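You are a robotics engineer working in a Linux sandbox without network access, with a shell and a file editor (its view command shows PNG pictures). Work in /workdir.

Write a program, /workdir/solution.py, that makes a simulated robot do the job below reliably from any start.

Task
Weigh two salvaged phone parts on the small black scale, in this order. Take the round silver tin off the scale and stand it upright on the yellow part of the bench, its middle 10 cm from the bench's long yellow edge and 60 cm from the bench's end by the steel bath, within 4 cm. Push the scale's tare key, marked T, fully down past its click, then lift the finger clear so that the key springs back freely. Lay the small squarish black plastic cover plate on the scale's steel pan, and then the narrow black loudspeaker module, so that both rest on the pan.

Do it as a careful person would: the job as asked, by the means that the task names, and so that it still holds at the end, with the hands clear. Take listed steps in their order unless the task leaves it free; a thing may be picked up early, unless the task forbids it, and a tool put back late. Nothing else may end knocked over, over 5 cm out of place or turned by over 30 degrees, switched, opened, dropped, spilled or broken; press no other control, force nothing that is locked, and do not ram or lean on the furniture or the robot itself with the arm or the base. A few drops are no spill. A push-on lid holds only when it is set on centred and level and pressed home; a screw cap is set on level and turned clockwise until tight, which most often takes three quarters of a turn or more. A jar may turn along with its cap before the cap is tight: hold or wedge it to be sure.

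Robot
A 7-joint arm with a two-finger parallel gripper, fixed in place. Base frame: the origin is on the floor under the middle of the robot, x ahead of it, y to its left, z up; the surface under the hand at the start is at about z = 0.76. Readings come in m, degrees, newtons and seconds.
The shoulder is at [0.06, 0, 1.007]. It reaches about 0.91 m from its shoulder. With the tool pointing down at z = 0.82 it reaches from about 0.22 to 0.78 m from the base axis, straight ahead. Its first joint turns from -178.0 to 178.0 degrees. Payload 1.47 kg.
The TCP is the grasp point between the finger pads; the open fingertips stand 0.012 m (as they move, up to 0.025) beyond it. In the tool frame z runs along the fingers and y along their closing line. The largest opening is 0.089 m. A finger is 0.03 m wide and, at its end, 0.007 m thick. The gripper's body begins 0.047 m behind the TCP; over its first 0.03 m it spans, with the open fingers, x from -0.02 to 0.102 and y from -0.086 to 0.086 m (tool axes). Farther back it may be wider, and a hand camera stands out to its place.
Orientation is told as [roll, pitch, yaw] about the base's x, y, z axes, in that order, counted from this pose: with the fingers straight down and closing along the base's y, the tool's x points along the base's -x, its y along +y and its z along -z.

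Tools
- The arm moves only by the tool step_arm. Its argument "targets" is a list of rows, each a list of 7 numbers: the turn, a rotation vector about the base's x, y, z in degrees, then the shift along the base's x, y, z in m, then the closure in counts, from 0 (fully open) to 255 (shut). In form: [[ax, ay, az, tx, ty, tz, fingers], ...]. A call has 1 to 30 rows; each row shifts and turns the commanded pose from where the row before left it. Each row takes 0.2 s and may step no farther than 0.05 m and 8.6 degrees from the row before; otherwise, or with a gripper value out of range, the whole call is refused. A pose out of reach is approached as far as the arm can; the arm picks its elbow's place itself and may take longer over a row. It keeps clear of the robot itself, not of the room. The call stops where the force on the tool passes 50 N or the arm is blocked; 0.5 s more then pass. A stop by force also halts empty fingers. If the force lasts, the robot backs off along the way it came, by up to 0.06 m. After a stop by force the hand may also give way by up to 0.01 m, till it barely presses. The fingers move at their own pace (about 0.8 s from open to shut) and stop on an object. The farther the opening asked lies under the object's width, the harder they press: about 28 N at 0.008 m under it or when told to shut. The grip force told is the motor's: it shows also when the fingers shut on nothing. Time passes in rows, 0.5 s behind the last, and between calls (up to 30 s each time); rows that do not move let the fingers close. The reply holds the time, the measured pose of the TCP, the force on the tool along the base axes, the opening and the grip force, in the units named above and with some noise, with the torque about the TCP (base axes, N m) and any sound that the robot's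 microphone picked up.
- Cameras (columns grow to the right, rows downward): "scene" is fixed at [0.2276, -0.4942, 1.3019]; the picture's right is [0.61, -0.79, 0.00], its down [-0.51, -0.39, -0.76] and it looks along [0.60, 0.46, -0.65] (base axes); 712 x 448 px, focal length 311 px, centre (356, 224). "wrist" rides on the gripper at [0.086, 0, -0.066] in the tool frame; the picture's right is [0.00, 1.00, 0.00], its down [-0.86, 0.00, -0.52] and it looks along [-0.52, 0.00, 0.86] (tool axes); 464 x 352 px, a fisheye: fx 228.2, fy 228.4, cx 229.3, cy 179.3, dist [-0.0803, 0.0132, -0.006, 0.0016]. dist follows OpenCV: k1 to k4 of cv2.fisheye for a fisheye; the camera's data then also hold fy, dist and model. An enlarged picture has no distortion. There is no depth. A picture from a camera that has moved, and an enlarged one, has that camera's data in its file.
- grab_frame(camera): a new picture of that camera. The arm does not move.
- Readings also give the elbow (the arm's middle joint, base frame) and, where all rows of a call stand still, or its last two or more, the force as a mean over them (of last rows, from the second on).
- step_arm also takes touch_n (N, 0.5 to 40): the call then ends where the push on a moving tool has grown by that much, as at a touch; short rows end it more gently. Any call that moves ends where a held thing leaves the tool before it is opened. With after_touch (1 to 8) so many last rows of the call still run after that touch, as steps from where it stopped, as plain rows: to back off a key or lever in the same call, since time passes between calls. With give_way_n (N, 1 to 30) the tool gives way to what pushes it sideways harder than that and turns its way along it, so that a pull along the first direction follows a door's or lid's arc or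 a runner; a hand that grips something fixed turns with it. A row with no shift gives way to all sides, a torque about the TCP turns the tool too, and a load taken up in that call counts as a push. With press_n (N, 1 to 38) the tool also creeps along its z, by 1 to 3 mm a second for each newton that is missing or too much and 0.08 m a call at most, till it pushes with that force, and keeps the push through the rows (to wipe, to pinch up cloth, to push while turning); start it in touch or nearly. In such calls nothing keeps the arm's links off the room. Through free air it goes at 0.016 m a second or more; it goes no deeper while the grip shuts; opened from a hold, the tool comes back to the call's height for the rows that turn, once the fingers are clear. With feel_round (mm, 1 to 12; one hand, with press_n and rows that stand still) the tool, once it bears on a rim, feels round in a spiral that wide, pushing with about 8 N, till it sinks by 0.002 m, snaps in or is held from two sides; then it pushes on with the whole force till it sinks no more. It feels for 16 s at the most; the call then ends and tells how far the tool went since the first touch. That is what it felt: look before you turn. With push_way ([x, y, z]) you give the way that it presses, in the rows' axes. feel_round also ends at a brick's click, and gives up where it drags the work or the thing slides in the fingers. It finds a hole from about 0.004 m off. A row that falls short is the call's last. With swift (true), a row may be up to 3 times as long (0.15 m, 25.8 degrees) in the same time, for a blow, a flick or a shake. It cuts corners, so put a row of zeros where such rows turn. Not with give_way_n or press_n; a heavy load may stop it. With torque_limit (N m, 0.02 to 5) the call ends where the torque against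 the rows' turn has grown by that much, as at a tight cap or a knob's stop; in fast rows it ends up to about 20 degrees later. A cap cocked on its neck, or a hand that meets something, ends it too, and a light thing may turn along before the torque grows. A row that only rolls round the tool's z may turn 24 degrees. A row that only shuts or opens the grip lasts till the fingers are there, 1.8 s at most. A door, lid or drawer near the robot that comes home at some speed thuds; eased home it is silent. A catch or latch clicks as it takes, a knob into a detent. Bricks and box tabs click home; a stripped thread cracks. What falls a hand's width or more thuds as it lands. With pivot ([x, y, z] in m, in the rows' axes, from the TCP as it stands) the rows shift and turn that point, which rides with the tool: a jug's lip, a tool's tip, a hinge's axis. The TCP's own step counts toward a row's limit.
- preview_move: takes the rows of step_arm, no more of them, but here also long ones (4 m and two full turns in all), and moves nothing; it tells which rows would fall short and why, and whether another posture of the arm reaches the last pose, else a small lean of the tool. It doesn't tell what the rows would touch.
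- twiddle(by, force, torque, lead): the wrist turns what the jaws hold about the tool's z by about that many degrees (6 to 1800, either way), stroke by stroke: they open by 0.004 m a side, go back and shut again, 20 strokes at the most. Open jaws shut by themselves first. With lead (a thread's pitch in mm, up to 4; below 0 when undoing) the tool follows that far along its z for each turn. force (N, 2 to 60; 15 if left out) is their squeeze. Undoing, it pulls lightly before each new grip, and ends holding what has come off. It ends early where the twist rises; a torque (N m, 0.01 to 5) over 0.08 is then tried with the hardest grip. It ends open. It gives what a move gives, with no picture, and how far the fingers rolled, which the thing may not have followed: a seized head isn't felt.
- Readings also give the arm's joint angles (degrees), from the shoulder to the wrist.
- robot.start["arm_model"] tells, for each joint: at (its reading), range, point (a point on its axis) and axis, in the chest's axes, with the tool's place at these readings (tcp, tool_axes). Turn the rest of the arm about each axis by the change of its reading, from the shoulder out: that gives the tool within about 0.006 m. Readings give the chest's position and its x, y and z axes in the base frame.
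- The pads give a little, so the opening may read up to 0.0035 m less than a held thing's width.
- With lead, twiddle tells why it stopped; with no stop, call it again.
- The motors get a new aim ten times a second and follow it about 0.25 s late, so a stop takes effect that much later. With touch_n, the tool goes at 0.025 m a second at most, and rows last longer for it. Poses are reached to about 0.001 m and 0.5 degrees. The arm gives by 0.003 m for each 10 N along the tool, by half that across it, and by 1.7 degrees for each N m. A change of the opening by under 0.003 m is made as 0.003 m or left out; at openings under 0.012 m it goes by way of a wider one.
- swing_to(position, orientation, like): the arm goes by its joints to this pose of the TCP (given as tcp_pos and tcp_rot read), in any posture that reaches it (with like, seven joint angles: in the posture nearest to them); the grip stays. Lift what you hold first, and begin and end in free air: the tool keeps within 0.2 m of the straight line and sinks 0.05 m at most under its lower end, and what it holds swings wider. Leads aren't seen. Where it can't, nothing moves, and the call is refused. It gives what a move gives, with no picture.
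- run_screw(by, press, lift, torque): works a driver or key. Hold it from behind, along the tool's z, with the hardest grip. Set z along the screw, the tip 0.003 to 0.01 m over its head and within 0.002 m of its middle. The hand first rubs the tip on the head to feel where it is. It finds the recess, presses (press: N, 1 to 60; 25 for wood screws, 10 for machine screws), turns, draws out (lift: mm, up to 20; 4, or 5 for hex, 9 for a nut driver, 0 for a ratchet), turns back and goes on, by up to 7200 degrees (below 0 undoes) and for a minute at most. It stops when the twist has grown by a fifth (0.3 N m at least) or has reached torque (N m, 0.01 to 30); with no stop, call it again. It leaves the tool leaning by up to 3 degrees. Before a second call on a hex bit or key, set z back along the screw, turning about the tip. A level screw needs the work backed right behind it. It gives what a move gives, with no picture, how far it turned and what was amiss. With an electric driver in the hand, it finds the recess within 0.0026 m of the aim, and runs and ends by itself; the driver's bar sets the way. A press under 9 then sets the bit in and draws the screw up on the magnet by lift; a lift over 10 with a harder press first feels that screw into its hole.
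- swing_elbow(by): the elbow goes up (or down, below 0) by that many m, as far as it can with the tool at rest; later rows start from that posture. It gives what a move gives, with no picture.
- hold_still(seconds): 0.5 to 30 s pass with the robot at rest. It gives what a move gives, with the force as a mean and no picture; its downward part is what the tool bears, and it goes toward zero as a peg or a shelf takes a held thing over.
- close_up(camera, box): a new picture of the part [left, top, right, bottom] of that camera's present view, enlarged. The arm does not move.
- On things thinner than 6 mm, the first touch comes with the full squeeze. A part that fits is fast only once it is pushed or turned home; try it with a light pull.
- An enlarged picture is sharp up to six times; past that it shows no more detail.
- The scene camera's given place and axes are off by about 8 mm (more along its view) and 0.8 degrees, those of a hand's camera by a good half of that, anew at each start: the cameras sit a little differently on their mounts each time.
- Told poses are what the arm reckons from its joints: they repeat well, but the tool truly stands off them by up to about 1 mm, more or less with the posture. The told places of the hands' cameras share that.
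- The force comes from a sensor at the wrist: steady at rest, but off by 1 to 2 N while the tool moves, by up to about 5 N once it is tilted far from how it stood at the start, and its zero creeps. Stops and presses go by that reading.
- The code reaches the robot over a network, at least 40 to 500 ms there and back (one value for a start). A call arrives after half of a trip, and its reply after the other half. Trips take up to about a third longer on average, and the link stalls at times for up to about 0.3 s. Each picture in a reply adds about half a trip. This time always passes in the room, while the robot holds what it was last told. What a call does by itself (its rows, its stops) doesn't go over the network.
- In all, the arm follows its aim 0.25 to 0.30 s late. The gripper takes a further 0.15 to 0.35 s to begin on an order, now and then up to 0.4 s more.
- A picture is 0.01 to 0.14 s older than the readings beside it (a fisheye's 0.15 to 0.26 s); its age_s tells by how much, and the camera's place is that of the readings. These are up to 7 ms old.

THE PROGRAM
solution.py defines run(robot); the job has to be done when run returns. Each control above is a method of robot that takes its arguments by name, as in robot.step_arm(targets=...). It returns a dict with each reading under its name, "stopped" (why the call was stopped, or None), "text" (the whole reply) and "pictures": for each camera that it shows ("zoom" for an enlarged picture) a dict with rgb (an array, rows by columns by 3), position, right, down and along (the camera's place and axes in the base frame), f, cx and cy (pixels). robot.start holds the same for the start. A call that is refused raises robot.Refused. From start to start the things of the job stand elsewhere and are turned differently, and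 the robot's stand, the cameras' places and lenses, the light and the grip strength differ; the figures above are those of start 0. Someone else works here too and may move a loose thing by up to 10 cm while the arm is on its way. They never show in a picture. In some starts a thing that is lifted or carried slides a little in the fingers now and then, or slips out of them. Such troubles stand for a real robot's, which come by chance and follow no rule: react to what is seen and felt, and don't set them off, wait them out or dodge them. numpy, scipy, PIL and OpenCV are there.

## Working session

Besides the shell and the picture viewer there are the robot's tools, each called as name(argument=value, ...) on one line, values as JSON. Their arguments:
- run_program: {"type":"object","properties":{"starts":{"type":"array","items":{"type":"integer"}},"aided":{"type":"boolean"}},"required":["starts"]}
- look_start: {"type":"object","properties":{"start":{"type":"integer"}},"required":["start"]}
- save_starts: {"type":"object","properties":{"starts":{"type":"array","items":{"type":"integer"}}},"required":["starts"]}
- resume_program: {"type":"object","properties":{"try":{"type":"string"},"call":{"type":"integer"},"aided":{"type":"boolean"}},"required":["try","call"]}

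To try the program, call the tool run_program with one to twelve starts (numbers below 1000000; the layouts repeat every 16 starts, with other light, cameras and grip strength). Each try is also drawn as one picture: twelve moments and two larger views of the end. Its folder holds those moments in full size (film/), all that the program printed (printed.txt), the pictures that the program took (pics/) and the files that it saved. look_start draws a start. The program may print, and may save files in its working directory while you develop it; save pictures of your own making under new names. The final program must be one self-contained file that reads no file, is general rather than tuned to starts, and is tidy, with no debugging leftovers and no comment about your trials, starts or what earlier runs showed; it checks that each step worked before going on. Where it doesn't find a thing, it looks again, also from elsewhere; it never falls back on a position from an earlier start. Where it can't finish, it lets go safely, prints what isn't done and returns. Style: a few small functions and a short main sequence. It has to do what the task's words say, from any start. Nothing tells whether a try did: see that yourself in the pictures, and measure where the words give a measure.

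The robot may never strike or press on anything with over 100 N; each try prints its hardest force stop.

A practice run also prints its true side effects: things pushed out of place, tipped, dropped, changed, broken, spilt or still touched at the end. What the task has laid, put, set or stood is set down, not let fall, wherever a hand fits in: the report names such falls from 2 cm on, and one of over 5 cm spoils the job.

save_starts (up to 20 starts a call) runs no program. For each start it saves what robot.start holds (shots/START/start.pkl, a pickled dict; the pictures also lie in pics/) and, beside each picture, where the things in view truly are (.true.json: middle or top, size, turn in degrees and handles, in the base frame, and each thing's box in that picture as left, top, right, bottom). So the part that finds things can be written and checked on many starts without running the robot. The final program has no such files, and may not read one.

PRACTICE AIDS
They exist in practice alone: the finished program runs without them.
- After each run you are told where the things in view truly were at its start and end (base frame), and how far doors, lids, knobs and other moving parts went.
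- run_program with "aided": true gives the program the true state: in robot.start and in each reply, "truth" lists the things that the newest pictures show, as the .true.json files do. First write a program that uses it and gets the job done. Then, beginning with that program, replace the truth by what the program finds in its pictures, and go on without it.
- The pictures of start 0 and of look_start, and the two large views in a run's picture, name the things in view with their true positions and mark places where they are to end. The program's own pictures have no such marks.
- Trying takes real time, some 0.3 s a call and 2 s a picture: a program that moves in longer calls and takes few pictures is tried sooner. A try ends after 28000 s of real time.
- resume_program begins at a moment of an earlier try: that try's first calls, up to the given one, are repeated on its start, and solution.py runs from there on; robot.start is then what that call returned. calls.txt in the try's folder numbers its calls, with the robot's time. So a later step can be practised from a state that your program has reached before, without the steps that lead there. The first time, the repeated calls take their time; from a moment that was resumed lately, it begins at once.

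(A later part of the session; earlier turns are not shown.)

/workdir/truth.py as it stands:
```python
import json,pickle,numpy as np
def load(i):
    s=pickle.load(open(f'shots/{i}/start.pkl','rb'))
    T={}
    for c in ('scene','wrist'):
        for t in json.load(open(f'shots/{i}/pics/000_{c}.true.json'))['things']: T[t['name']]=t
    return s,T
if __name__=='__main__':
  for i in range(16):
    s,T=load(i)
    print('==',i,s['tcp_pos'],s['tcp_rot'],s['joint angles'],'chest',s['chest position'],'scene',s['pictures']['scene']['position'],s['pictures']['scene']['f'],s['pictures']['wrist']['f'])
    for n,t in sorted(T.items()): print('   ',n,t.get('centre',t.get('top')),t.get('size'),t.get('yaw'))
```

View /workdir/o.png

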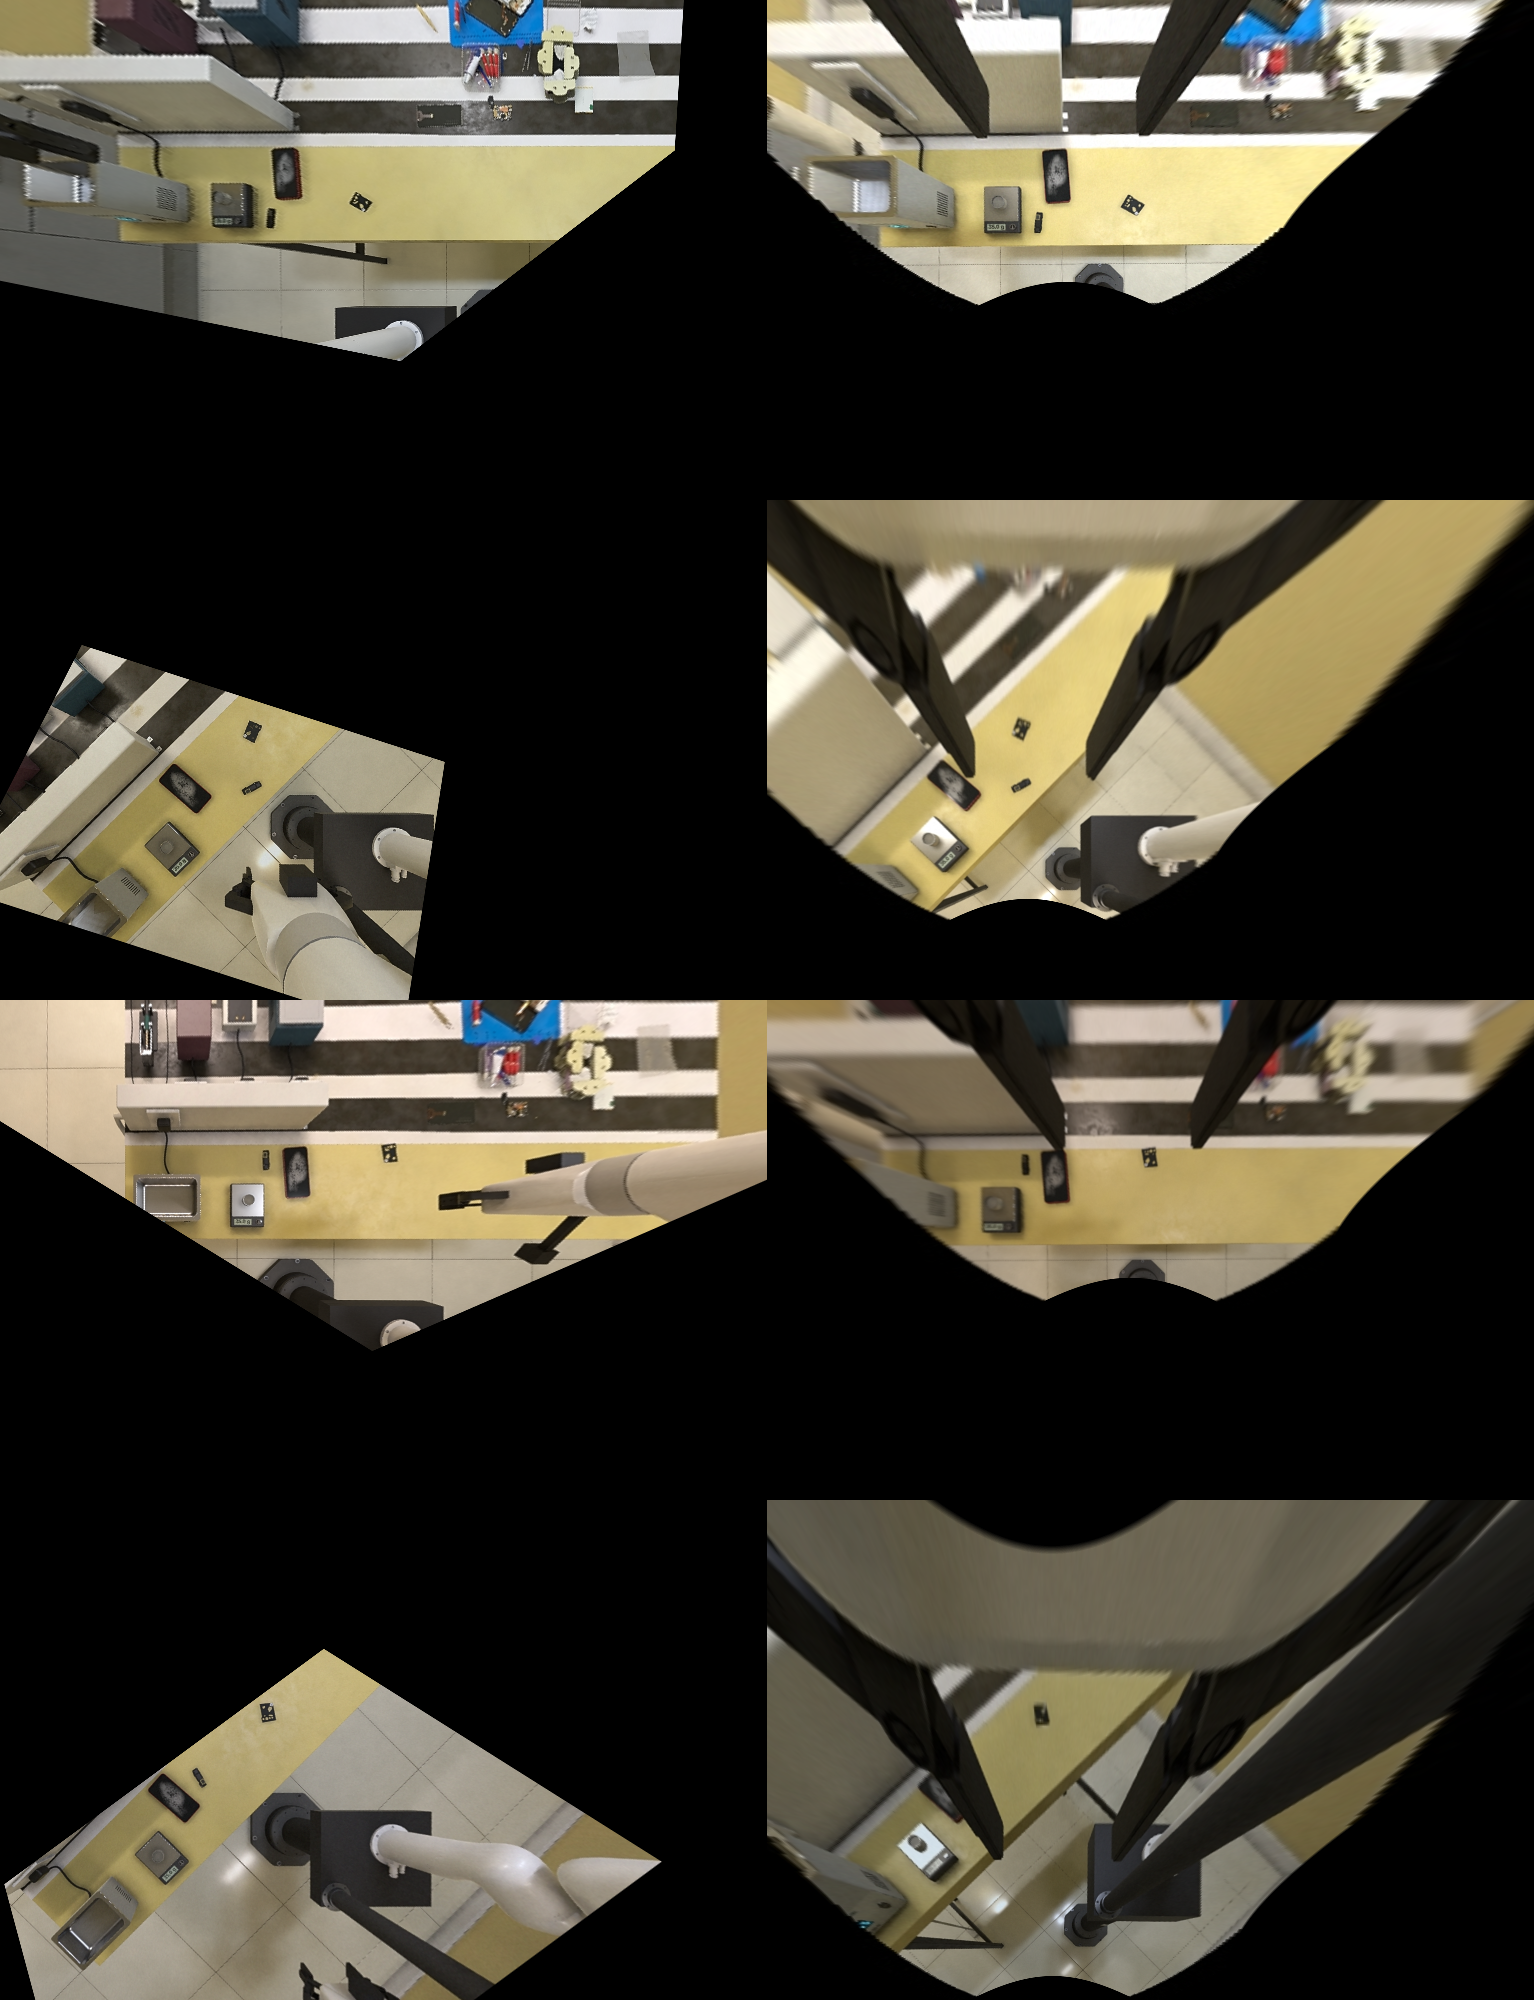

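```bash
cd /workdir; cat > solution.py <<'E'
import numpy as np, pickle
from scipy.spatial.transform import Rotation as Rot
class A:
    def __init__(s,robot):
        s.r=robot; s.last=robot.start; s.grip=0
    def go(s,pos=None,yaw=None,grip=None,step=0.04,**kw):
        p=np.array(s.last['tcp_pos']); R=Rot.from_euler('xyz',s.last['tcp_rot'],degrees=True)
        if grip is not None: s.grip=grip
        d=np.zeros(3) if pos is None else np.array(pos)-p
        rv=np.zeros(3) if yaw is None else (Rot.from_euler('z',yaw,degrees=True)*R.inv()).as_rotvec(degrees=True)
        n=int(max(1,np.ceil(np.linalg.norm(d)/step),np.ceil(np.linalg.norm(rv)/8)))
        s.last=s.r.step_arm(targets=[[*(rv/n),*(d/n),s.grip]]*n,**kw)
        print('GO',pos,yaw,grip,kw,'\n',s.last['text'],list(s.last['pictures']))
        return s.last
def run(robot):
    a=A(robot)
    a.go([.50,.45,1.05],0)
    print({k:v for k,v in a.last.items() if k not in('pictures','text')})
    g=robot.grab_frame(camera='wrist'); print(g['text'], g.keys())
    a.go([.52,.48,.88],0)
    g=robot.grab_frame(camera='wrist')
    z=robot.close_up(camera='wrist',box=[130,20,330,220]); print(z['text'],{k:v for k,v in z['pictures']['zoom'].items() if k!='rgb'},z['pictures']['zoom']['rgb'].shape)
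    a.go([.50,.383,.84],0)
    z=robot.close_up(camera='wrist',box=[130,20,330,220])
    a.go([.54,.111,.84],0)
    z=robot.close_up(camera='wrist',box=[130,20,330,220])
    a.go([.5,.22,.81],0)
    for g in (0,40,70,100,130,160,190,220,255):
        a.go([.5,.22,.795],0,grip=g)
        a.go()
        a.go([.5,.22,.76],0,step=0.003,touch_n=3)
        print(robot.hold_still(seconds=0.5)['text'])
        a.go([.5,.22,.795],0)
    a.go([.5,.22,.9],0)
E
```

```text
(no output)
```

run_program(starts=[0], aided=true)

```text
start 0: the program ran to its end; ended at 76 s after 56 calls; force stops 0; side effects: none; picture: runs/003_start0/film.png
truly, at the start (base frame, m): solder paste tin middle [0.484, 0.48, 0.789], turned 90.0 degrees; yellow bench top top [0.51, -0.3, 0.76], turned 90.0 degrees; tare key middle [0.421, 0.448, 0.781], slid to -0.0 (shut 0.0, open 0.002); main board cover middle [0.485, 0.111, 0.761], turned -134.0 degrees; scale pan top [0.484, 0.48, 0.782], turned 90.0 degrees; loudspeaker module middle [0.437, 0.383, 0.762], turned 89.0 degrees; red phone middle [0.57, 0.33, 0.764], turned 94.0 degrees; parts scale middle [0.47, 0.48, 0.771], turned -90.0 degrees; bath start key middle [0.421, 0.658, 0.792], slid to -0.0 (shut 0.0, open 0.002)
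truly, at the end (base frame, m): solder paste tin middle [0.484, 0.48, 0.789], turned 90.0 degrees; yellow bench top top [0.51, -0.3, 0.76], turned 90.0 degrees; tare key middle [0.421, 0.448, 0.781], slid to -0.0 (shut 0.0, open 0.002); main board cover middle [0.485, 0.111, 0.761], turned -134.0 degrees; scale pan top [0.484, 0.48, 0.782], turned 90.0 degrees; loudspeaker module middle [0.437, 0.383, 0.762], turned 89.0 degrees; red phone middle [0.57, 0.33, 0.764], turned 94.0 degrees; parts scale middle [0.47, 0.48, 0.771], turned -90.0 degrees; heat pad cord middle [0.852, 0.353, 0.771]
truly, parts that move: tare key slides from 0 (shut) to 2 (open) mm: -0 at the start, -0 to -0 on the way, -0 at the end; bath start key slides from 0 (shut) to 2 (open) mm: -0 at the start, -0 to -0 on the way, -0 at the end
turn about the tool's z of: [360.0, -60.0]
chest position: [-0.0, -0.0001, 1.0072]
chest axes: [[1.0, 0.0, 0.0], [0.0, 1.0, 0.0], [0.0, 0.0, 1.0]] []
GO None None None {} 
 t: 70.2
tcp_pos: [0.5004, 0.2198, 0.7942]
tcp_rot: [0.0, 0.0, 0.3]
contact_force: [0.0, 0.1, 0.1]
mean force: [0.02, 0.1, 0.09]
ft_torque: [-0.02, 0.0, -0.01]
opening: 0.0
grip_force: 22.9
joint angles: [20.7, 19.5, 5.9, 123.2, -3.1, 37.5, -151.5]
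elbow: [0.1951, 0.0571, 1.2661]
joints allow a turn about the tool's z of: [360.0, -60.0]
chest position: [-0.0, -0.0001, 1.0072]
chest axes: [[1.0, 0.0, 0.0], [0.0, 1.0, 0.0], [0.0, 0.0, 1.0]] []
GO [0.5, 0.22, 0.76] 0 None {'touch_n': 3} 
 t: 72.2
tcp_pos: [0.5005, 0.2198, 0.7842]
tcp_rot: [0.0, 0.1, 0.2]
contact_force: [-0.1, -0.1, 0.7]
ft_torque: [-0.02, 0.02, 0.0]
opening: 0.0
grip_force: 22.8
joint angles: [20.6, 20.8, 5.9, 123.3, -3.5, 36.1, -151.3]
elbow: [0.2009, 0.059, 1.2621]
joints allow a turn about the tool's z of: [360.0, -60.0]
chest position: [-0.0, -0.0001, 1.0072]
chest axes: [[1.0, 0.0, 0.0], [0.0, 1.0, 0.0], [0.0, 0.0, 1.0]]
stopped in row 6: the force on the tool changed by as much as was asked; the commanded pose now lies on the row's line, as far along as the tool got []
t: 73.5
tcp_pos: [0.5005, 0.2198, 0.7842]
tcp_rot: [0.0, 0.0, 0.2]
contact_force: [0.1, -0.1, 0.1]
mean force: [0.18, -0.03, 0.2]
ft_torque: [0.0, 0.01, 0.0]
opening: 0.0
grip_force: 22.8
joint angles: [20.6, 20.8, 5.9, 123.3, -3.5, 36.1, -151.3]
elbow: [0.2009, 0.059, 1.2621]
chest position: [-0.0, -0.0001, 1.0072]
chest axes: [[1.0, 0.0, 0.0], [0.0, 1.0, 0.0], [0.0, 0.0, 1.0]]
GO [0.5, 0.22, 0.795] 0 None {} 
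 t: 74.5
tcp_pos: [0.4994, 0.2204, 0.7947]
tcp_rot: [0.0, 0.0, -0.3]
contact_force: [0.1, 0.0, 0.0]
ft_torque: [-0.01, 0.01, 0.0]
opening: 0.0
grip_force: 22.8
joint angles: [20.6, 19.3, 6.1, 123.4, -3.2, 37.4, -150.8]
elbow: [0.1951, 0.0569, 1.2661]
joints allow a turn about the tool's z of: [360.0, -60.0]
chest position: [-0.0, -0.0001, 1.0072]
chest axes: [[1.0, 0.0, 0.0], [0.0, 1.0, 0.0], [0.0, 0.0, 1.0]] []
GO [0.5, 0.22, 0.9] 0 None {} 
 t: 76.0
tcp_pos: [0.5004, 0.2196, 0.9001]
tcp_rot: [-0.1, 0.1, 0.3]
contact_force: [0.0, 0.0, 0.0]
ft_torque: [0.0, 0.0, 0.01]
opening: 0.0
grip_force: 22.4
joint angles: [19.2, 8.6, 7.6, 118.0, -1.5, 53.6, -152.6]
elbow: [0.148, 0.038, 1.2891]
joints allow a turn about the tool's z of: [330.0, -20.0]
chest position: [-0.0, -0.0001, 1.0072]
chest axes: [[1.0, 0.0, 0.0], [0.0, 1.0, 0.0], [0.0, 0.0, 1.0]] []
```

```bash
cd /workdir/runs/003_start0; ls . pics; head -90 printed.txt | cut -c1-900; grep -E "^GO|tcp_pos|opening|mean force|tcp_rot" printed.txt | paste -s | sed 's/GO/\nGO/g' | cut -c1-330
```

```text
.:
calls.txt
film
film.png
pics
printed.txt
solution.py

pics:
000_scene.json
000_scene.png
000_wrist.json
000_wrist.png
002_wrist.json
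002_wrist.png
004_wrist.json
004_wrist.png
005_zoom.json
005_zoom.png
008_zoom.json
008_zoom.png
010_zoom.json
010_zoom.png
GO [0.5, 0.45, 1.05] 0 None {} 
 t: 1.8
tcp_pos: [0.4999, 0.4503, 1.0494]
tcp_rot: [-0.1, 0.1, 0.1]
contact_force: [0.0, 0.0, -0.3]
ft_torque: [0.01, 0.0, 0.0]
opening: 0.0887
grip_force: 0.1
joint angles: [41.9, 35.3, 6.8, 54.3, -4.0, 90.6, -132.6]
elbow: [0.214, 0.1457, 1.2161]
joints allow a turn about the tool's z of: [320.0, -50.0]
chest position: [0.0001, -0.0, 1.0072]
chest axes: [[1.0, 0.0, 0.0], [0.0, 1.0, 0.0], [0.0, 0.0, 1.0]] []
{'stopped': None, 't': 1.8, 'tcp_pos': [0.4999, 0.4503, 1.0494], 'tcp_rot': [-0.1, 0.1, 0.1], 'contact_force': [0.0, 0.0, -0.3], 'ft_torque': [0.01, 0.0, 0.0], 'opening': 0.0887, 'grip_force': 0.1, 'joint angles': [41.9, 35.3, 6.8, 54.3, -4.0, 90.6, -132.6], 'elbow': [0.214, 0.1457, 1.2161], "joints allow a turn about the tool's z of": [320.0, -50.0], 'chest position': [0.0001, -0.0, 1.0072], 'chest axes': [[1.0, 0.0, 0.0], [0.0, 1.0, 0.0], [0.0, 0.0, 1.0]], 'truth': [{'name': 'solder paste tin', 'centre': [0.484, 0.48, 0.789], 'size': [0.034, 0.034, 0.014], 'yaw': 90.0, 'tilt': 0, 'foot_top_z': [0.782, 0.796]}, {'name': 'yellow bench top', 'top': [0.51, -0.3, 0.76], 'size': [1.14, 0.25], 'yaw': 90.0}, {'name': 'tare key', 'centre': [0.421, 0.448, 0.781], 'handles': [[0.421, 0.448, 0.783]], 'moves': 'slides', 'axis': [0.0, 0.0, -1.0], 'now': -0.0, 'shut_open': [0.0, 0.002]}, {'name': 'ma
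taken dict_keys(['stopped', 'text', 'taken', 'truth', 'pictures'])
GO [0.52, 0.48, 0.88] 0 None {} 
 t: 4.1
tcp_pos: [0.5204, 0.4794, 0.8817]
tcp_rot: [0.0, 0.0, 0.0]
contact_force: [0.3, -0.1, 0.3]
ft_torque: [0.01, 0.04, 0.0]
opening: 0.0887
grip_force: 0.1
joint angles: [42.9, 44.2, 5.2, 67.2, -3.9, 68.7, -132.0]
elbow: [0.234, 0.168, 1.1813]
joints allow a turn about the tool's z of: [330.0, -50.0]
chest position: [-0.0, -0.0002, 1.0072]
chest axes: [[1.0, 0.0, 0.0], [0.0, 1.0, 0.0001], [0.0, -0.0001, 1.0]] []
1.61 times; it has an f, cx and cy of its own {'position': array([0.4338, 0.4799, 0.9472]), 'right': array([-1.1e-03,  1.0e+00, -7.0e-04]), 'down': array([0.8555, 0.0012, 0.5178]), 'along': array([ 0.5178, -0.    , -0.8555]), 'f': 366.3, 'cx': 229.8, 'cy': 380.7, 'age_s': 0.204} (464, 464, 3)
GO [0.5, 0.383, 0.84] 0 None {} 
 t: 6.6
tcp_pos: [0.4998, 0.3827, 0.8393]
tcp_rot: [0.0, 0.0, 0.0]
contact_force: [0.1, -0.1, -0.2]
ft_torque: [0.01, 0.02, 0.0]
opening: 0.0887
grip_force: 0.1
joint angles: [36.1, 29.5, 5.8, 98.8, -3.6, 51.9, -136.7]
elbow: [0.21, 0.1159, 1.236]
joints allow a turn about the tool's z of: [340.0, -70.0]
chest position: [-0.0, -0.0001, 1.0072]
chest axes: [[1.0, -0.0001, 0.0], [0.0001, 1.0, 0.0], [0.0, 0.0, 1.0]] []
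GO [0.54, 0.111, 0.84] 0 None {} 
 t: 9.4
tcp_pos: [0.5395, 0.1123, 0.8404]
tcp_rot: [0.2, 0.0, 0.2]
contact_force: [0.1, 0.2, 0.2]
ft_torque: [-0.02, 0.02, -0.01]
opening: 0.0887
grip_force: 0.0
joint angles: [15.2, 14.0, -2.1, 121.8, 1.0, 44.2, -167.7]
elbow: [0.1778, 0.0301, 1.279]
joints allow a turn about the tool's z of: [360.0, -10.0]
chest position: [-0.0, -0.0001, 1.0072]
chest axes: [[1.0, 0.0, 0.0], [0.0, 1.0, -0.0001], [0.0, 0.0001, 1.0]] []
GO [0.5, 0.22, 0.81] 0 None {} 
 t: 11.2
tcp_pos: [0.5005, 0.2193, 0.8098]
tcp_rot: [-0.1, -0.1, -0.3]
contact_force: [0.0, -0.1, 0.3]
ft_torque: [0.03, 0.0, 0.02]
opening: 0.0887
grip_force: 0.1
joint angles: [23.7, 17.4, 2.8, 123.0, -1.5, 39.5, -152.1]
elbow: [0.1849, 0.058, 1.2709]
joints allow a turn about the tool's z of: [360.0, -30.0]
chest position: [-0.0, -0.0001, 1.0072]
chest axes: [[1.0, 0.0, 0.0], [0.0, 1.0, 0.0], [0.0, 0.0, 1.0]] []
GO [0.5, 0.22, 0.795] 0 0 {} 
 t: 12.3
tcp_pos: [0.4996, 0.2202, 0.7944]
tcp_rot: [0.0, 0.0, -0.2]
contact_force: [0.2, -0.1, -0.3]
ft_torque: [0.0, 0.03, 0.01]
opening: 0.0887
grip_force: 0.1
joint angles: [23.6, 19.3, 3.0, 123.5, -1.6, 37.3, -152.0]
elbow: [0.193, 0.0611, 1.2662]
joints allow a turn about the tool's z of: [360.0, -60.0]
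chest position: [0.0001, -0.0001, 1.0072]
chest axes: [[1.0, 0.0, -0.0001], [0.0, 1.0, 0.0], [0.0001, 0.0, 1.0]] []
GO None None None {} 
 t: 13.4
tcp_pos: [0.4996, 0.2202, 0.7947]
tcp_rot: [0.1, -0.1, -0.2]
contact_force: [0.1, 0.1, 0.1]
mean force: [0.1, 0.07, 0.08]
ft_torque: [-0.02, 0.02, 0.01]
opening: 0.0887
grip_force: 0.0

GO [0.5, 0.45, 1.05] 0 None {} 	tcp_pos: [0.4999, 0.4503, 1.0494]	tcp_rot: [-0.1, 0.1, 0.1]	opening: 0.0887	{'stopped': None, 't': 1.8, 'tcp_pos': [0.4999, 0.4503, 1.0494], 'tcp_rot': [-0.1, 0.1, 0.1], 'contact_force': [0.0, 0.0, -0.3], 'ft_torque': [0.01, 0.0, 0.0], 'opening': 0.0887, 'grip_force': 0.1, 'joint angles': [41.9, 3
GO [0.52, 0.48, 0.88] 0 None {} 	tcp_pos: [0.5204, 0.4794, 0.8817]	tcp_rot: [0.0, 0.0, 0.0]	opening: 0.0887	
GO [0.5, 0.383, 0.84] 0 None {} 	tcp_pos: [0.4998, 0.3827, 0.8393]	tcp_rot: [0.0, 0.0, 0.0]	opening: 0.0887	
GO [0.54, 0.111, 0.84] 0 None {} 	tcp_pos: [0.5395, 0.1123, 0.8404]	tcp_rot: [0.2, 0.0, 0.2]	opening: 0.0887	
GO [0.5, 0.22, 0.81] 0 None {} 	tcp_pos: [0.5005, 0.2193, 0.8098]	tcp_rot: [-0.1, -0.1, -0.3]	opening: 0.0887	
GO [0.5, 0.22, 0.795] 0 0 {} 	tcp_pos: [0.4996, 0.2202, 0.7944]	tcp_rot: [0.0, 0.0, -0.2]	opening: 0.0887	
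GO None None None {} 	tcp_pos: [0.4996, 0.2202, 0.7947]	tcp_rot: [0.1, -0.1, -0.2]	mean force: [0.1, 0.07, 0.08]	opening: 0.0887	
GO [0.5, 0.22, 0.76] 0 None {'touch_n': 3} 	tcp_pos: [0.4997, 0.2204, 0.772]	tcp_rot: [0.0, 0.0, 0.3]	opening: 0.0887	tcp_pos: [0.4996, 0.2204, 0.772]	tcp_rot: [0.0, 0.0, 0.3]	mean force: [0.14, 0.02, 0.13]	opening: 0.0887	
GO [0.5, 0.22, 0.795] 0 None {} 	tcp_pos: [0.4997, 0.2198, 0.7946]	tcp_rot: [0.0, 0.1, -0.2]	opening: 0.0887	
GO [0.5, 0.22, 0.795] 0 40 {} 	tcp_pos: [0.4998, 0.2191, 0.7953]	tcp_rot: [-0.1, 0.1, -0.2]	opening: 0.0749	
GO None None None {} 	tcp_pos: [0.4998, 0.2191, 0.7953]	tcp_rot: [-0.1, 0.1, -0.2]	mean force: [0.11, -0.01, -0.04]	opening: 0.0749	
GO [0.5, 0.22, 0.76] 0 None {'touch_n': 3} 	tcp_pos: [0.5002, 0.2205, 0.777]	tcp_rot: [0.0, 0.1, 0.3]	opening: 0.0749	tcp_pos: [0.5002, 0.2207, 0.777]	tcp_rot: [0.0, 0.1, 0.3]	mean force: [0.04, -0.32, 0.57]	opening: 0.0749	
GO [0.5, 0.22, 0.795] 0 None {} 	tcp_pos: [0.5, 0.2192, 0.7948]	tcp_rot: [0.2, -0.2, -0.2]	opening: 0.0749	
GO [0.5, 0.22, 0.795] 0 70 {} 	tcp_pos: [0.4998, 0.2207, 0.7949]	tcp_rot: [-0.1, 0.2, 0.3]	opening: 0.0648	
GO None None None {} 	tcp_pos: [0.4998, 0.2207, 0.7951]	tcp_rot: [-0.1, 0.2, 0.2]	mean force: [0.12, -0.05, 0.06]	opening: 0.0648	
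GO [0.5, 0.22, 0.76] 0 None {'touch_n': 3} 	tcp_pos: [0.5001, 0.22, 0.7799]	tcp_rot: [0.0, 0.2, 0.2]	opening: 0.0648	tcp_pos: [0.5, 0.22, 0.78]	tcp_rot: [-0.1, 0.2, 0.2]	mean force: [0.37, -0.09, 0.42]	opening: 0.0648	
GO [0.5, 0.22, 0.795] 0 None {} 	tcp_pos: [0.4998, 0.2201, 0.7951]	tcp_rot: [-0.1, -0.5, -0.3]	opening: 0.0648	
GO [0.5, 0.22, 0.795] 0 100 {} 	tcp_pos: [0.5, 0.2203, 0.7949]	tcp_rot: [-0.1, 0.2, 0.2]	opening: 0.054	
GO None None None {} 	tcp_pos: [0.5, 0.2203, 0.795]	tcp_rot: [-0.1, 0.2, 0.2]	mean force: [0.29, 0.03, -0.06]	opening: 0.054	
GO [0.5, 0.22, 0.76] 0 None {'touch_n': 3} 	tcp_pos: [0.5004, 0.2203, 0.7821]	tcp_rot: [0.0, 0.2, 0.2]	opening: 0.054	tcp_pos: [0.5004, 0.2204, 0.7821]	tcp_rot: [0.0, 0.2, 0.2]	mean force: [0.04, -0.25, 0.46]	opening: 0.054	
GO [0.5, 0.22, 0.795] 0 None {} 	tcp_pos: [0.4996, 0.2201, 0.7947]	tcp_rot: [0.0, 0.0, -0.3]	opening: 0.054	
GO [0.5, 0.22, 0.795] 0 130 {} 	tcp_pos: [0.5003, 0.2195, 0.7947]	tcp_rot: [0.0, 0.0, 0.2]	opening: 0.0439	
GO None None None {} 	tcp_pos: [0.5003, 0.2195, 0.7947]	tcp_rot: [0.0, 0.0, 0.2]	mean force: [0.17, -0.04, -0.14]	opening: 0.0439	
GO [0.5, 0.22, 0.76] 0 None {'touch_n': 3} 	tcp_pos: [0.5008, 0.2197, 0.7836]	tcp_rot: [0.0, 0.0, 0.2]	opening: 0.0439	tcp_pos: [0.5007, 0.2197, 0.7836]	tcp_rot: [0.0, 0.0, 0.2]	mean force: [0.18, -0.06, 0.17]	opening: 0.0439	
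GO [0.5, 0.22, 0.795] 0 None {} 	tcp_pos: [0.4989, 0.2197, 0.7946]	tcp_rot: [0.1, 0.0, -0.3]	opening: 0.0439	
GO [0.5, 0.22, 0.795] 0 160 {} 	tcp_pos: [0.5005, 0.2197, 0.7947]	tcp_rot: [0.0, 0.0, 0.2]	opening: 0.0328	
GO None None None {} 	tcp_pos: [0.5005, 0.2197, 0.7947]	tcp_rot: [0.0, 0.0, 0.2]	mean force: [0.05, 0.04, -0.09]	opening: 0.0328	
GO [0.5, 0.22, 0.76] 0 None {'touch_n': 3} 	tcp_pos: [0.5005, 0.2198, 0.7846]	tcp_rot: [0.0, 0.0, 0.2]	opening: 0.0328	tcp_pos: [0.5004, 0.2198, 0.7846]	tcp_rot: [0.0, 0.0, 0.2]	mean force: [0.25, 0.02, 0.14]	opening: 0.0328	
GO [0.5, 0.22, 0.795] 0 None {} 	tcp_pos: [0.4994, 0.2206, 0.795]	tcp_rot: [0.0, 0.0, -0.3]	opening: 0.0328	
GO [0.5, 0.22, 0.795] 0 190 {} 	tcp_pos: [0.5005, 0.2198, 0.7951]	tcp_rot: [0.0, 0.0, 0.2]	opening: 0.0229	
GO None None None {} 	tcp_pos: [0.5005, 0.2198, 0.7951]	tcp_rot: [0.0, 0.0, 0.2]	mean force: [0.06, -0.01, -0.03]	opening: 0.0229	
GO [0.5, 0.22, 0.76] 0 None {'touch_n': 3} 	tcp_pos: [0.5006, 0.2199, 0.7849]	tcp_rot: [0.0, 0.0, 0.2]	opening: 0.0229	tcp_pos: [0.5006, 0.2199, 0.7849]	tcp_rot: [0.0, 0.0, 0.2]	mean force: [0.18, -0.13, 0.17]	opening: 0.0229	
GO [0.5, 0.22, 0.795] 0 None {} 	tcp_pos: [0.5001, 0.2197, 0.7946]	tcp_rot: [0.1, 0.0, -0.3]	opening: 0.0229	
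GO [0.5, 0.22, 0.795] 0 220 {} 	tcp_pos: [0.4993, 0.2206, 0.7957]	tcp_rot: [-0.4, -0.3, 0.2]	opening: 0.0121	
GO None None None {} 	tcp_pos: [0.4993, 0.2206, 0.7957]	tcp_rot: [-0.3, -0.3, 0.2]	mean force: [0.16, 0.0, -0.07]	opening: 0.0121	
GO [0.5, 0.22, 0.76] 0 None {'touch_n': 3} 	tcp_pos: [0.5003, 0.2192, 0.7849]	tcp_rot: [0.0, 0.0, 0.2]	opening: 0.0121	tcp_pos: [0.4994, 0.2201, 0.7848]	tcp_rot: [0.0, 0.0, 0.2]	mean force: [0.21, -0.02, 0.18]	opening: 0.0121	
GO [0.5, 0.22, 0.795] 0 None {} 	tcp_pos: [0.4995, 0.2211, 0.7955]	tcp_rot: [0.1, 0.0, -0.3]	opening: 0.0121	
GO [0.5, 0.22, 0.795] 0 255 {} 	tcp_pos: [0.5004, 0.2198, 0.7941]	tcp_rot: [0.0, 0.1, 0.3]	opening: 0.0	
GO None None None {} 	tcp_pos: [0.5004, 0.2198, 0.7942]	tcp_rot: [0.0, 0.0, 0.3]	mean force: [0.02, 0.1, 0.09]	opening: 0.0	
GO [0.5, 0.22, 0.76] 0 None {'touch_n': 3} 	tcp_pos: [0.5005, 0.2198, 0.7842]	tcp_rot: [0.0, 0.1, 0.2]	opening: 0.0	tcp_pos: [0.5005, 0.2198, 0.7842]	tcp_rot: [0.0, 0.0, 0.2]	mean force: [0.18, -0.03, 0.2]	opening: 0.0	
GO [0.5, 0.22, 0.795] 0 None {} 	tcp_pos: [0.4994, 0.2204, 0.7947]	tcp_rot: [0.0, 0.0, -0.3]	opening: 0.0	
GO [0.5, 0.22, 0.9] 0 None {} 	tcp_pos: [0.5004, 0.2196, 0.9001]	tcp_rot: [-0.1, 0.1, 0.3]	opening: 0.0
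```

View /workdir/runs/003_start0/film.png

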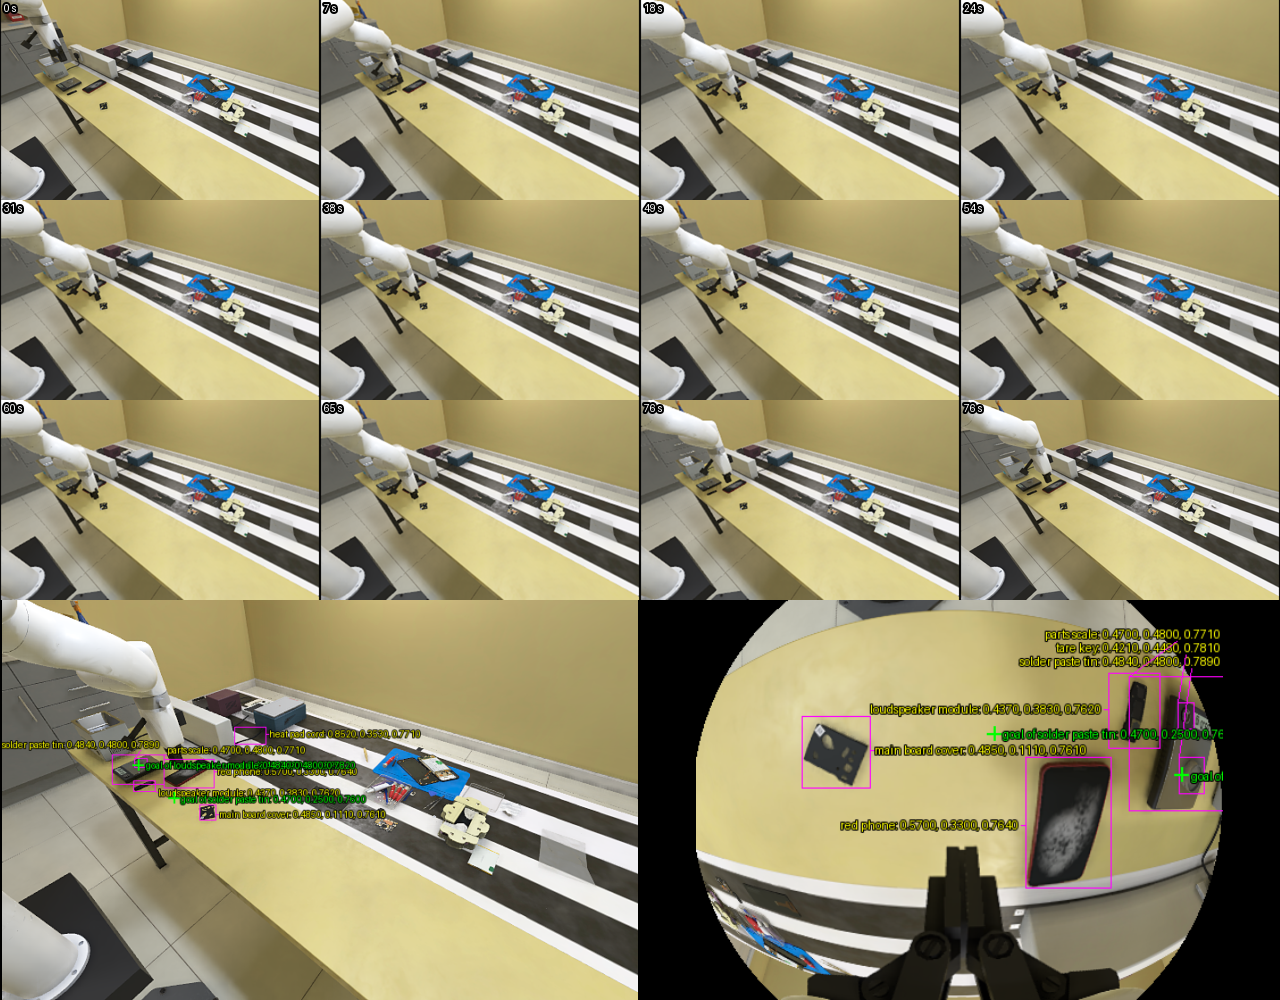

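```bash
cd /workdir; python -c "
import cv2,numpy as np
d='runs/003_start0/pics/'
a=np.hstack([cv2.resize(cv2.imread(d+n),None,fx=1.5,fy=1.5,interpolation=cv2.INTER_CUBIC) for n in ('002_wrist.png','004_wrist.png')])
b=np.hstack([cv2.imread(d+n) for n in ('005_zoom.png','008_zoom.png','010_zoom.png')])
cv2.imwrite('o.png',np.vstack([a,b]))"; cat runs/003_start0/calls.txt | head -14 | cut -c1-200
```

```text
1 1.8 s step_arm
2 2.2 s grab_frame
3 4.1 s step_arm
4 4.4 s grab_frame
5 4.8 s close_up
6 6.6 s step_arm
7 6.8 s close_up
8 9.4 s step_arm
9 9.7 s close_up
10 11.2 s step_arm
11 12.3 s step_arm
12 13.4 s step_arm
13 16.2 s step_arm
14 17.6 s hold_still
```

View /workdir/o.png

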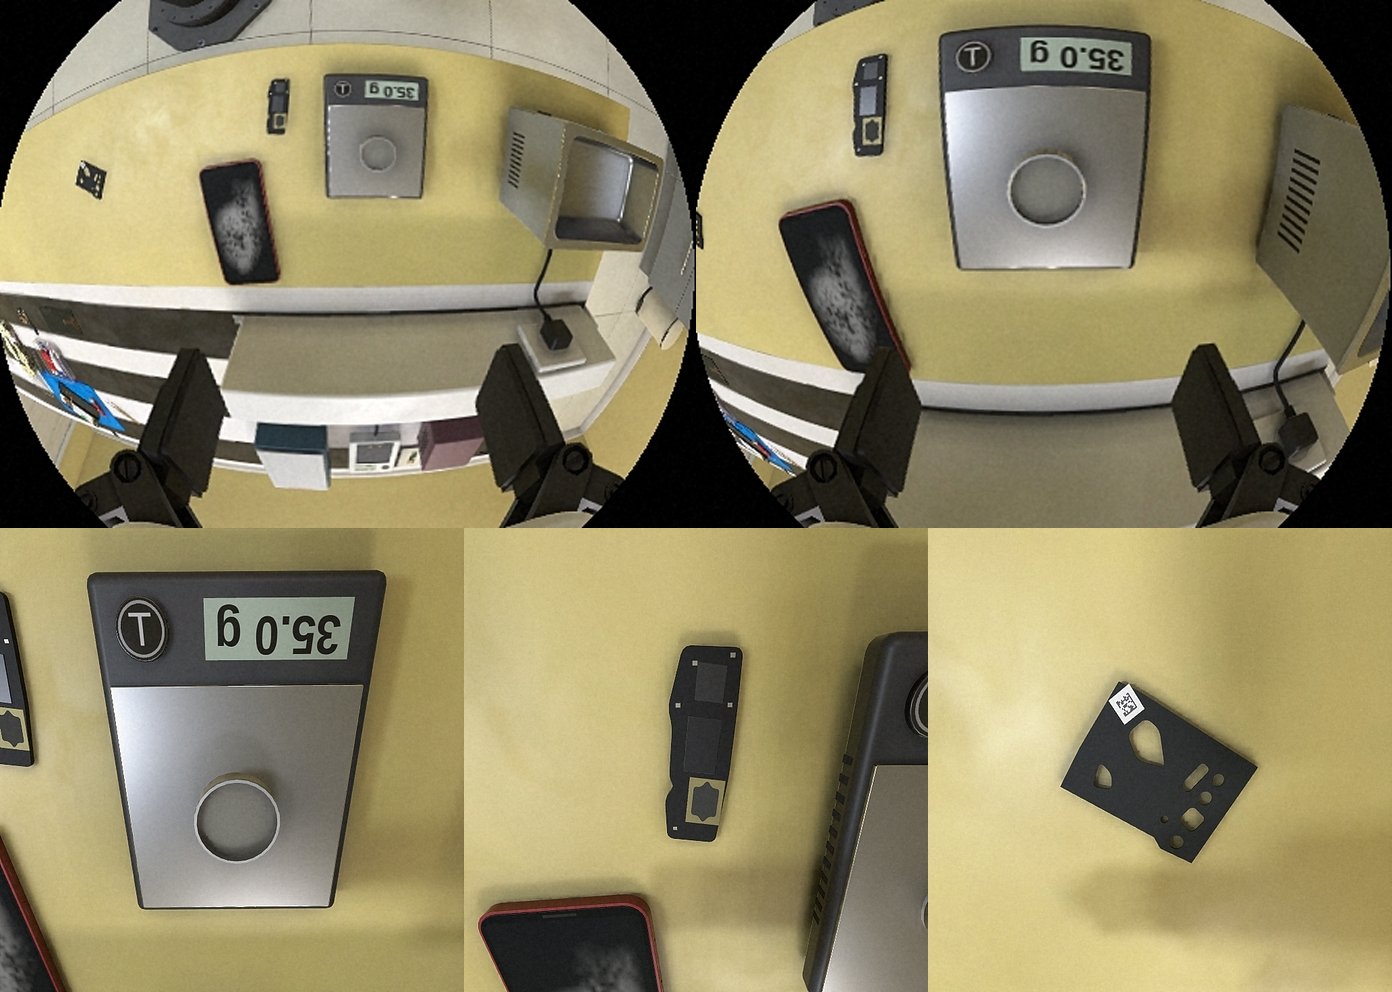

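```bash
cd /workdir; python - <<'E'
from truth import *
for i in range(16):
    s,T=load(i)
    p=np.array(T['scale pan']['top'][:2]);phi=np.radians(T['scale pan']['yaw']-90)
    n=np.array([np.cos(phi),np.sin(phi)]);l=np.array([-n[1],n[0]])
    o=p-0.114*n+0.37*l
    out=f'{i:2d} phi {np.degrees(phi):3.0f} d {o@n:.3f} end {o@l:.3f} pan r {np.hypot(p[0]-.06,p[1]):.3f}'
    for k in('main board cover','loudspeaker module'):
        c=np.array(T[k]['centre'][:2]);out+=f' | u {(c-o)@n:.3f} v {-(c-o)@l:.3f} yaw {(T[k]["yaw"]-np.degrees(phi))%180:4.0f} r {np.hypot(c[0]-.06,c[1]):.3f} az {np.degrees(np.arctan2(c[1],c[0]-.06)):3.0f}'
    print(out)
E
cat > solution.py <<'E'
import numpy as np, pickle
from scipy.spatial.transform import Rotation as Rot
SH=np.array([.06,0,1.007]); BZ=.76; PZ=.782
def unit(a): a=np.radians(a); return np.array([np.cos(a),np.sin(a)])
def reach(w): return -.030+np.sqrt(.055**2-(w/2-.009)**2)
def att(yaw,lean): return Rot.from_euler('yz',[-lean,yaw],degrees=True)
def az(p): return np.degrees(np.arctan2(p[1],p[0]-.06))
def stretch(tcp,yaw,lean):
    z=att(yaw,lean).apply([0,0,-1.]); w=np.array(tcp)-.247*z-SH
    return np.hypot(np.linalg.norm(np.cross(w,z))-.076,w@z)
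def lean_for(tcp,yaw):
    for a in range(0,25):
        if stretch(tcp,yaw,a)<.638: return a
    return a
class A:
    def __init__(s,robot):
        s.r=robot; s.last=robot.start; s.grip=0; s.T={}; s.log=[]
    def step(s,rows,**kw):
        s.last=L=s.r.step_arm(targets=rows,**kw)
        extra=[l for l in L['text'].split('\n') if not l.startswith(('t:','tcp_','contact','ft_','opening','grip_f','joint','elbow','chest','mean f'))]
        print('  ',L['t'],L['tcp_pos'],L['tcp_rot'],'F',L['contact_force'],'o',L['opening'],L['grip_force'],'j',L['joint angles'],L['stopped'],extra)
        return L
    def go(s,pos,yaw,lean=0,w=None,step=0.03,**kw):
        if w is not None: s.grip=int(np.clip(round(255*(1-w/.0887)),0,255))
        p=np.array(s.last['tcp_pos']); r=s.last['tcp_rot']
        d=np.array(pos)-p; y0=r[2]; 
        if y0>az(p)+40: y0-=360
        n=int(max(1,np.ceil(np.linalg.norm(d)/step),np.ceil(np.hypot(yaw-y0,lean+r[1])/7.5)))
        R=Rot.from_euler('xyz',r,degrees=True); rows=[]
        for i in range(1,n+1):
            Q=att(y0+(yaw-y0)*i/n,-r[1]+(lean+r[1])*i/n)
            rows.append([*(Q*R.inv()).as_rotvec(degrees=True),*(d/n),s.grip]); R=Q
        print('GO',np.round(pos,4),round(yaw,1),lean,w)
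        for k in range(0,n,30):
            L=s.step(rows[k:k+30],**kw)
            if L['stopped']: break
        return L
    def dz(s,d,step=.02,**kw):
        n=int(np.ceil(abs(d)/step)); print('DZ',round(d,4),kw)
        return s.step([[0,0,0,0,0,d/n,s.grip]]*n,**kw)
    def jaws(s,w):
        s.grip=int(np.clip(round(255*(1-w/.0887)),0,255)); print('JAWS',w)
        return s.step([[0,0,0,0,0,0,s.grip]])
    def look(s,tag):
        g=s.r.grab_frame(camera='wrist')
        for t in g['truth']: s.T[t['name']]=t
        s.log.append(dict(tag=tag,pic=g['pictures']['wrist'],truth=g['truth'],state={k:v for k,v in s.last.items() if k not in('pictures','truth')}))
        print('LOOK',tag,[(t['name'][:9],t['centre'],t['yaw'],t['tilt']) for t in g['truth'] if t['name'] in('solder paste tin','main board cover','loudspeaker module','parts scale','red phone')])
    def hover(s,xy,yaw,z=.87,tag='hover',w=.0887):
        p=[*xy,z]; s.go(p,yaw,lean_for(p,yaw),w=w); s.look(tag)
def tcp_for(xy,z,yaw,lean,w):
    zt=att(yaw,lean).apply([0,0,-1.])
    return np.array([*xy,z+.015*np.sin(np.radians(abs(lean)))])-zt*reach(w)
def pick(a,name,phi,z0,dims,goal,lift):
    for k in range(4):
        t=a.T[name]; c=np.array(t['centre'][:2])
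        pref=min(phi,az(c)-50)
        opts=[((t['yaw']+90+90*j-pref+180)%360-180+pref,t['size'][j%2]) for j in range(4)]
        yaw,w=min(opts,key=lambda o:abs(o[0]-pref)) if 'tin' not in name else (phi,.034)
        a.hover(c,yaw,tag='pick '+name)
        if np.linalg.norm(np.array(a.T[name]['centre'][:2])-c)<.003: break
    lean=max(lean_for([*c,z0+.045],yaw),lean_for([*goal,.82],phi))
    a.go(tcp_for(c,z0+.012,yaw,lean,w+.014),yaw,lean,w=w+.014)
    a.look('low '+name)
    a.dz(-.02,step=.001,touch_n=2)
    a.dz(reach(w-.003)-reach(w+.014)+.0002)
    a.jaws(w-.02)
    a.dz(lift)
    a.look('held '+name)
    return yaw,lean,w
def place(a,xy,z,yaw,lean,w,zc):
    L=a.go(tcp_for(xy,zc,yaw,lean,w),yaw,lean,step=.02)
    a.look('over')
    if L['stopped'] or L['opening']<w-.012:
        a.jaws(.0887); a.dz(.06); a.look('lost'); return False
    a.go(tcp_for(xy,z+.006,yaw,lean,w),yaw,lean)
    a.dz(-.012,step=.001,touch_n=2)
    a.jaws(w+.008)
    a.dz(.02); a.hover(xy,yaw,tag='placed')
    return True
def run(robot):
    a=A(robot)
    for t in robot.start['truth']: a.T[t['name']]=t
    pan=np.array(a.T['scale pan']['top'][:2]); phi=a.T['scale pan']['yaw']-90
    n=unit(phi); l=unit(phi+90); o=pan-.114*n+.37*l
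    B=lambda u,v:o+u*n-v*l
    try:
        a.hover(B(.10,.75),min(phi,az(B(.1,.75))-15),1.0,'survey')
        a.hover(B(.10,.45),phi,1.0,'survey')
        a.hover(B(.09,.39),phi-70,.92,'calib')
        a.hover(B(.09,.39),phi+25,.90,'calib')
        a.hover(B(.10,.37),phi,.88,'scale')
        for k in range(3):
            goal=B(.1,.6)
            z0=a.T['solder paste tin']['foot_top_z'][0]
            yaw,lean,w=pick(a,'solder paste tin',phi,z0+.0,None,goal,PZ+.008-z0)
            if place(a,goal,BZ,phi,lean,w,PZ+.008): break
        a.hover(B(.08,.39),phi,.88,'key')
        key=np.array(a.T['tare key']['centre'][:2])
        a.jaws(0)
        lean=lean_for([*key,.83],phi)
        a.go(tcp_for(key,.79,phi,lean,0),phi,lean); a.look('key low')
        a.dz(-.012,step=.0005,touch_n=1)
        for k in range(8): 
            L=a.dz(-.0007)
            if L['contact_force'][2]>9: break
        a.dz(.03); a.hover(B(.10,.37),phi,.88,'empty')
        for name,off in(('main board cover',.014*n-.014*l),('loudspeaker module',None)):
            for k in range(3):
                z0=a.T[name]['foot_top_z'][0]
                yaw,lean,w=pick(a,name,phi,z0,None,pan,PZ+.008-z0)
                o2=off if off is not None else (-.033*n if w>.04 else .033*l)
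                if place(a,pan+o2,PZ,phi,lean,w,PZ+.008): break
        a.hover(B(.10,.37),phi,.9,'end')
    finally:
        pickle.dump(a.log,open('log.pkl','wb'))
E
```

```text
 0 phi   0 d 0.370 end 0.850 pan r 0.640 | u 0.115 v 0.739 yaw   46 r 0.439 az  15 | u 0.067 v 0.467 yaw   89 r 0.537 az  45
 1 phi  45 d 0.421 end 0.800 pan r 0.682 | u 0.148 v 0.912 yaw   54 r 0.531 az  37 | u 0.202 v 0.667 yaw   54 r 0.606 az  62
 2 phi  45 d 0.421 end 0.800 pan r 0.682 | u 0.181 v 0.782 yaw   99 r 0.563 az  51 | u 0.062 v 0.661 yaw  169 r 0.476 az  67
 3 phi  45 d 0.421 end 0.800 pan r 0.682 | u 0.195 v 0.720 yaw  116 r 0.586 az  57 | u 0.289 v 0.615 yaw  161 r 0.705 az  64
 4 phi   0 d 0.370 end 0.850 pan r 0.640 | u 0.040 v 0.756 yaw  126 r 0.362 az  15 | u 0.145 v 0.660 yaw  137 r 0.493 az  23
 5 phi  45 d 0.470 end 0.800 pan r 0.719 | u 0.074 v 0.815 yaw  117 r 0.502 az  48 | u 0.149 v 0.594 yaw  160 r 0.627 az  68
 6 phi   0 d 0.370 end 0.850 pan r 0.640 | u 0.259 v 0.798 yaw  175 r 0.571 az   5 | u 0.238 v 0.430 yaw   97 r 0.690 az  37
 7 phi  45 d 0.421 end 0.800 pan r 0.682 | u 0.226 v 0.825 yaw   48 r 0.605 az  47 | u 0.181 v 0.656 yaw  173 r 0.589 az  63
 8 phi  45 d 0.420 end 0.850 pan r 0.717 | u 0.182 v 0.900 yaw  132 r 0.559 az  44 | u 0.190 v 0.617 yaw   81 r 0.631 az  71
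 9 phi   0 d 0.370 end 0.850 pan r 0.640 | u 0.211 v 0.793 yaw  115 r 0.524 az   6 | u 0.231 v 0.339 yaw  132 r 0.744 az  43
10 phi  45 d 0.470 end 0.800 pan r 0.719 | u 0.068 v 0.890 yaw   49 r 0.498 az  40 | u 0.040 v 0.727 yaw   62 r 0.481 az  59
11 phi   0 d 0.370 end 0.850 pan r 0.640 | u 0.268 v 0.843 yaw  128 r 0.578 az   1 | u 0.229 v 0.655 yaw  167 r 0.573 az  20
12 phi  45 d 0.420 end 0.850 pan r 0.717 | u 0.092 v 0.932 yaw   19 r 0.471 az  40 | u 0.150 v 0.622 yaw  162 r 0.593 az  72
13 phi   0 d 0.370 end 0.850 pan r 0.640 | u 0.142 v 0.789 yaw   54 r 0.456 az   8 | u 0.095 v 0.666 yaw  173 r 0.445 az  24
14 phi  45 d 0.420 end 0.850 pan r 0.717 | u 0.144 v 0.744 yaw  131 r 0.543 az  61 | u 0.026 v 0.543 yaw  153 r 0.534 az  86
15 phi   0 d 0.370 end 0.850 pan r 0.640 | u 0.166 v 0.742 yaw  113 r 0.488 az  13 | u 0.054 v 0.475 yaw   73 r 0.523 az  46
```

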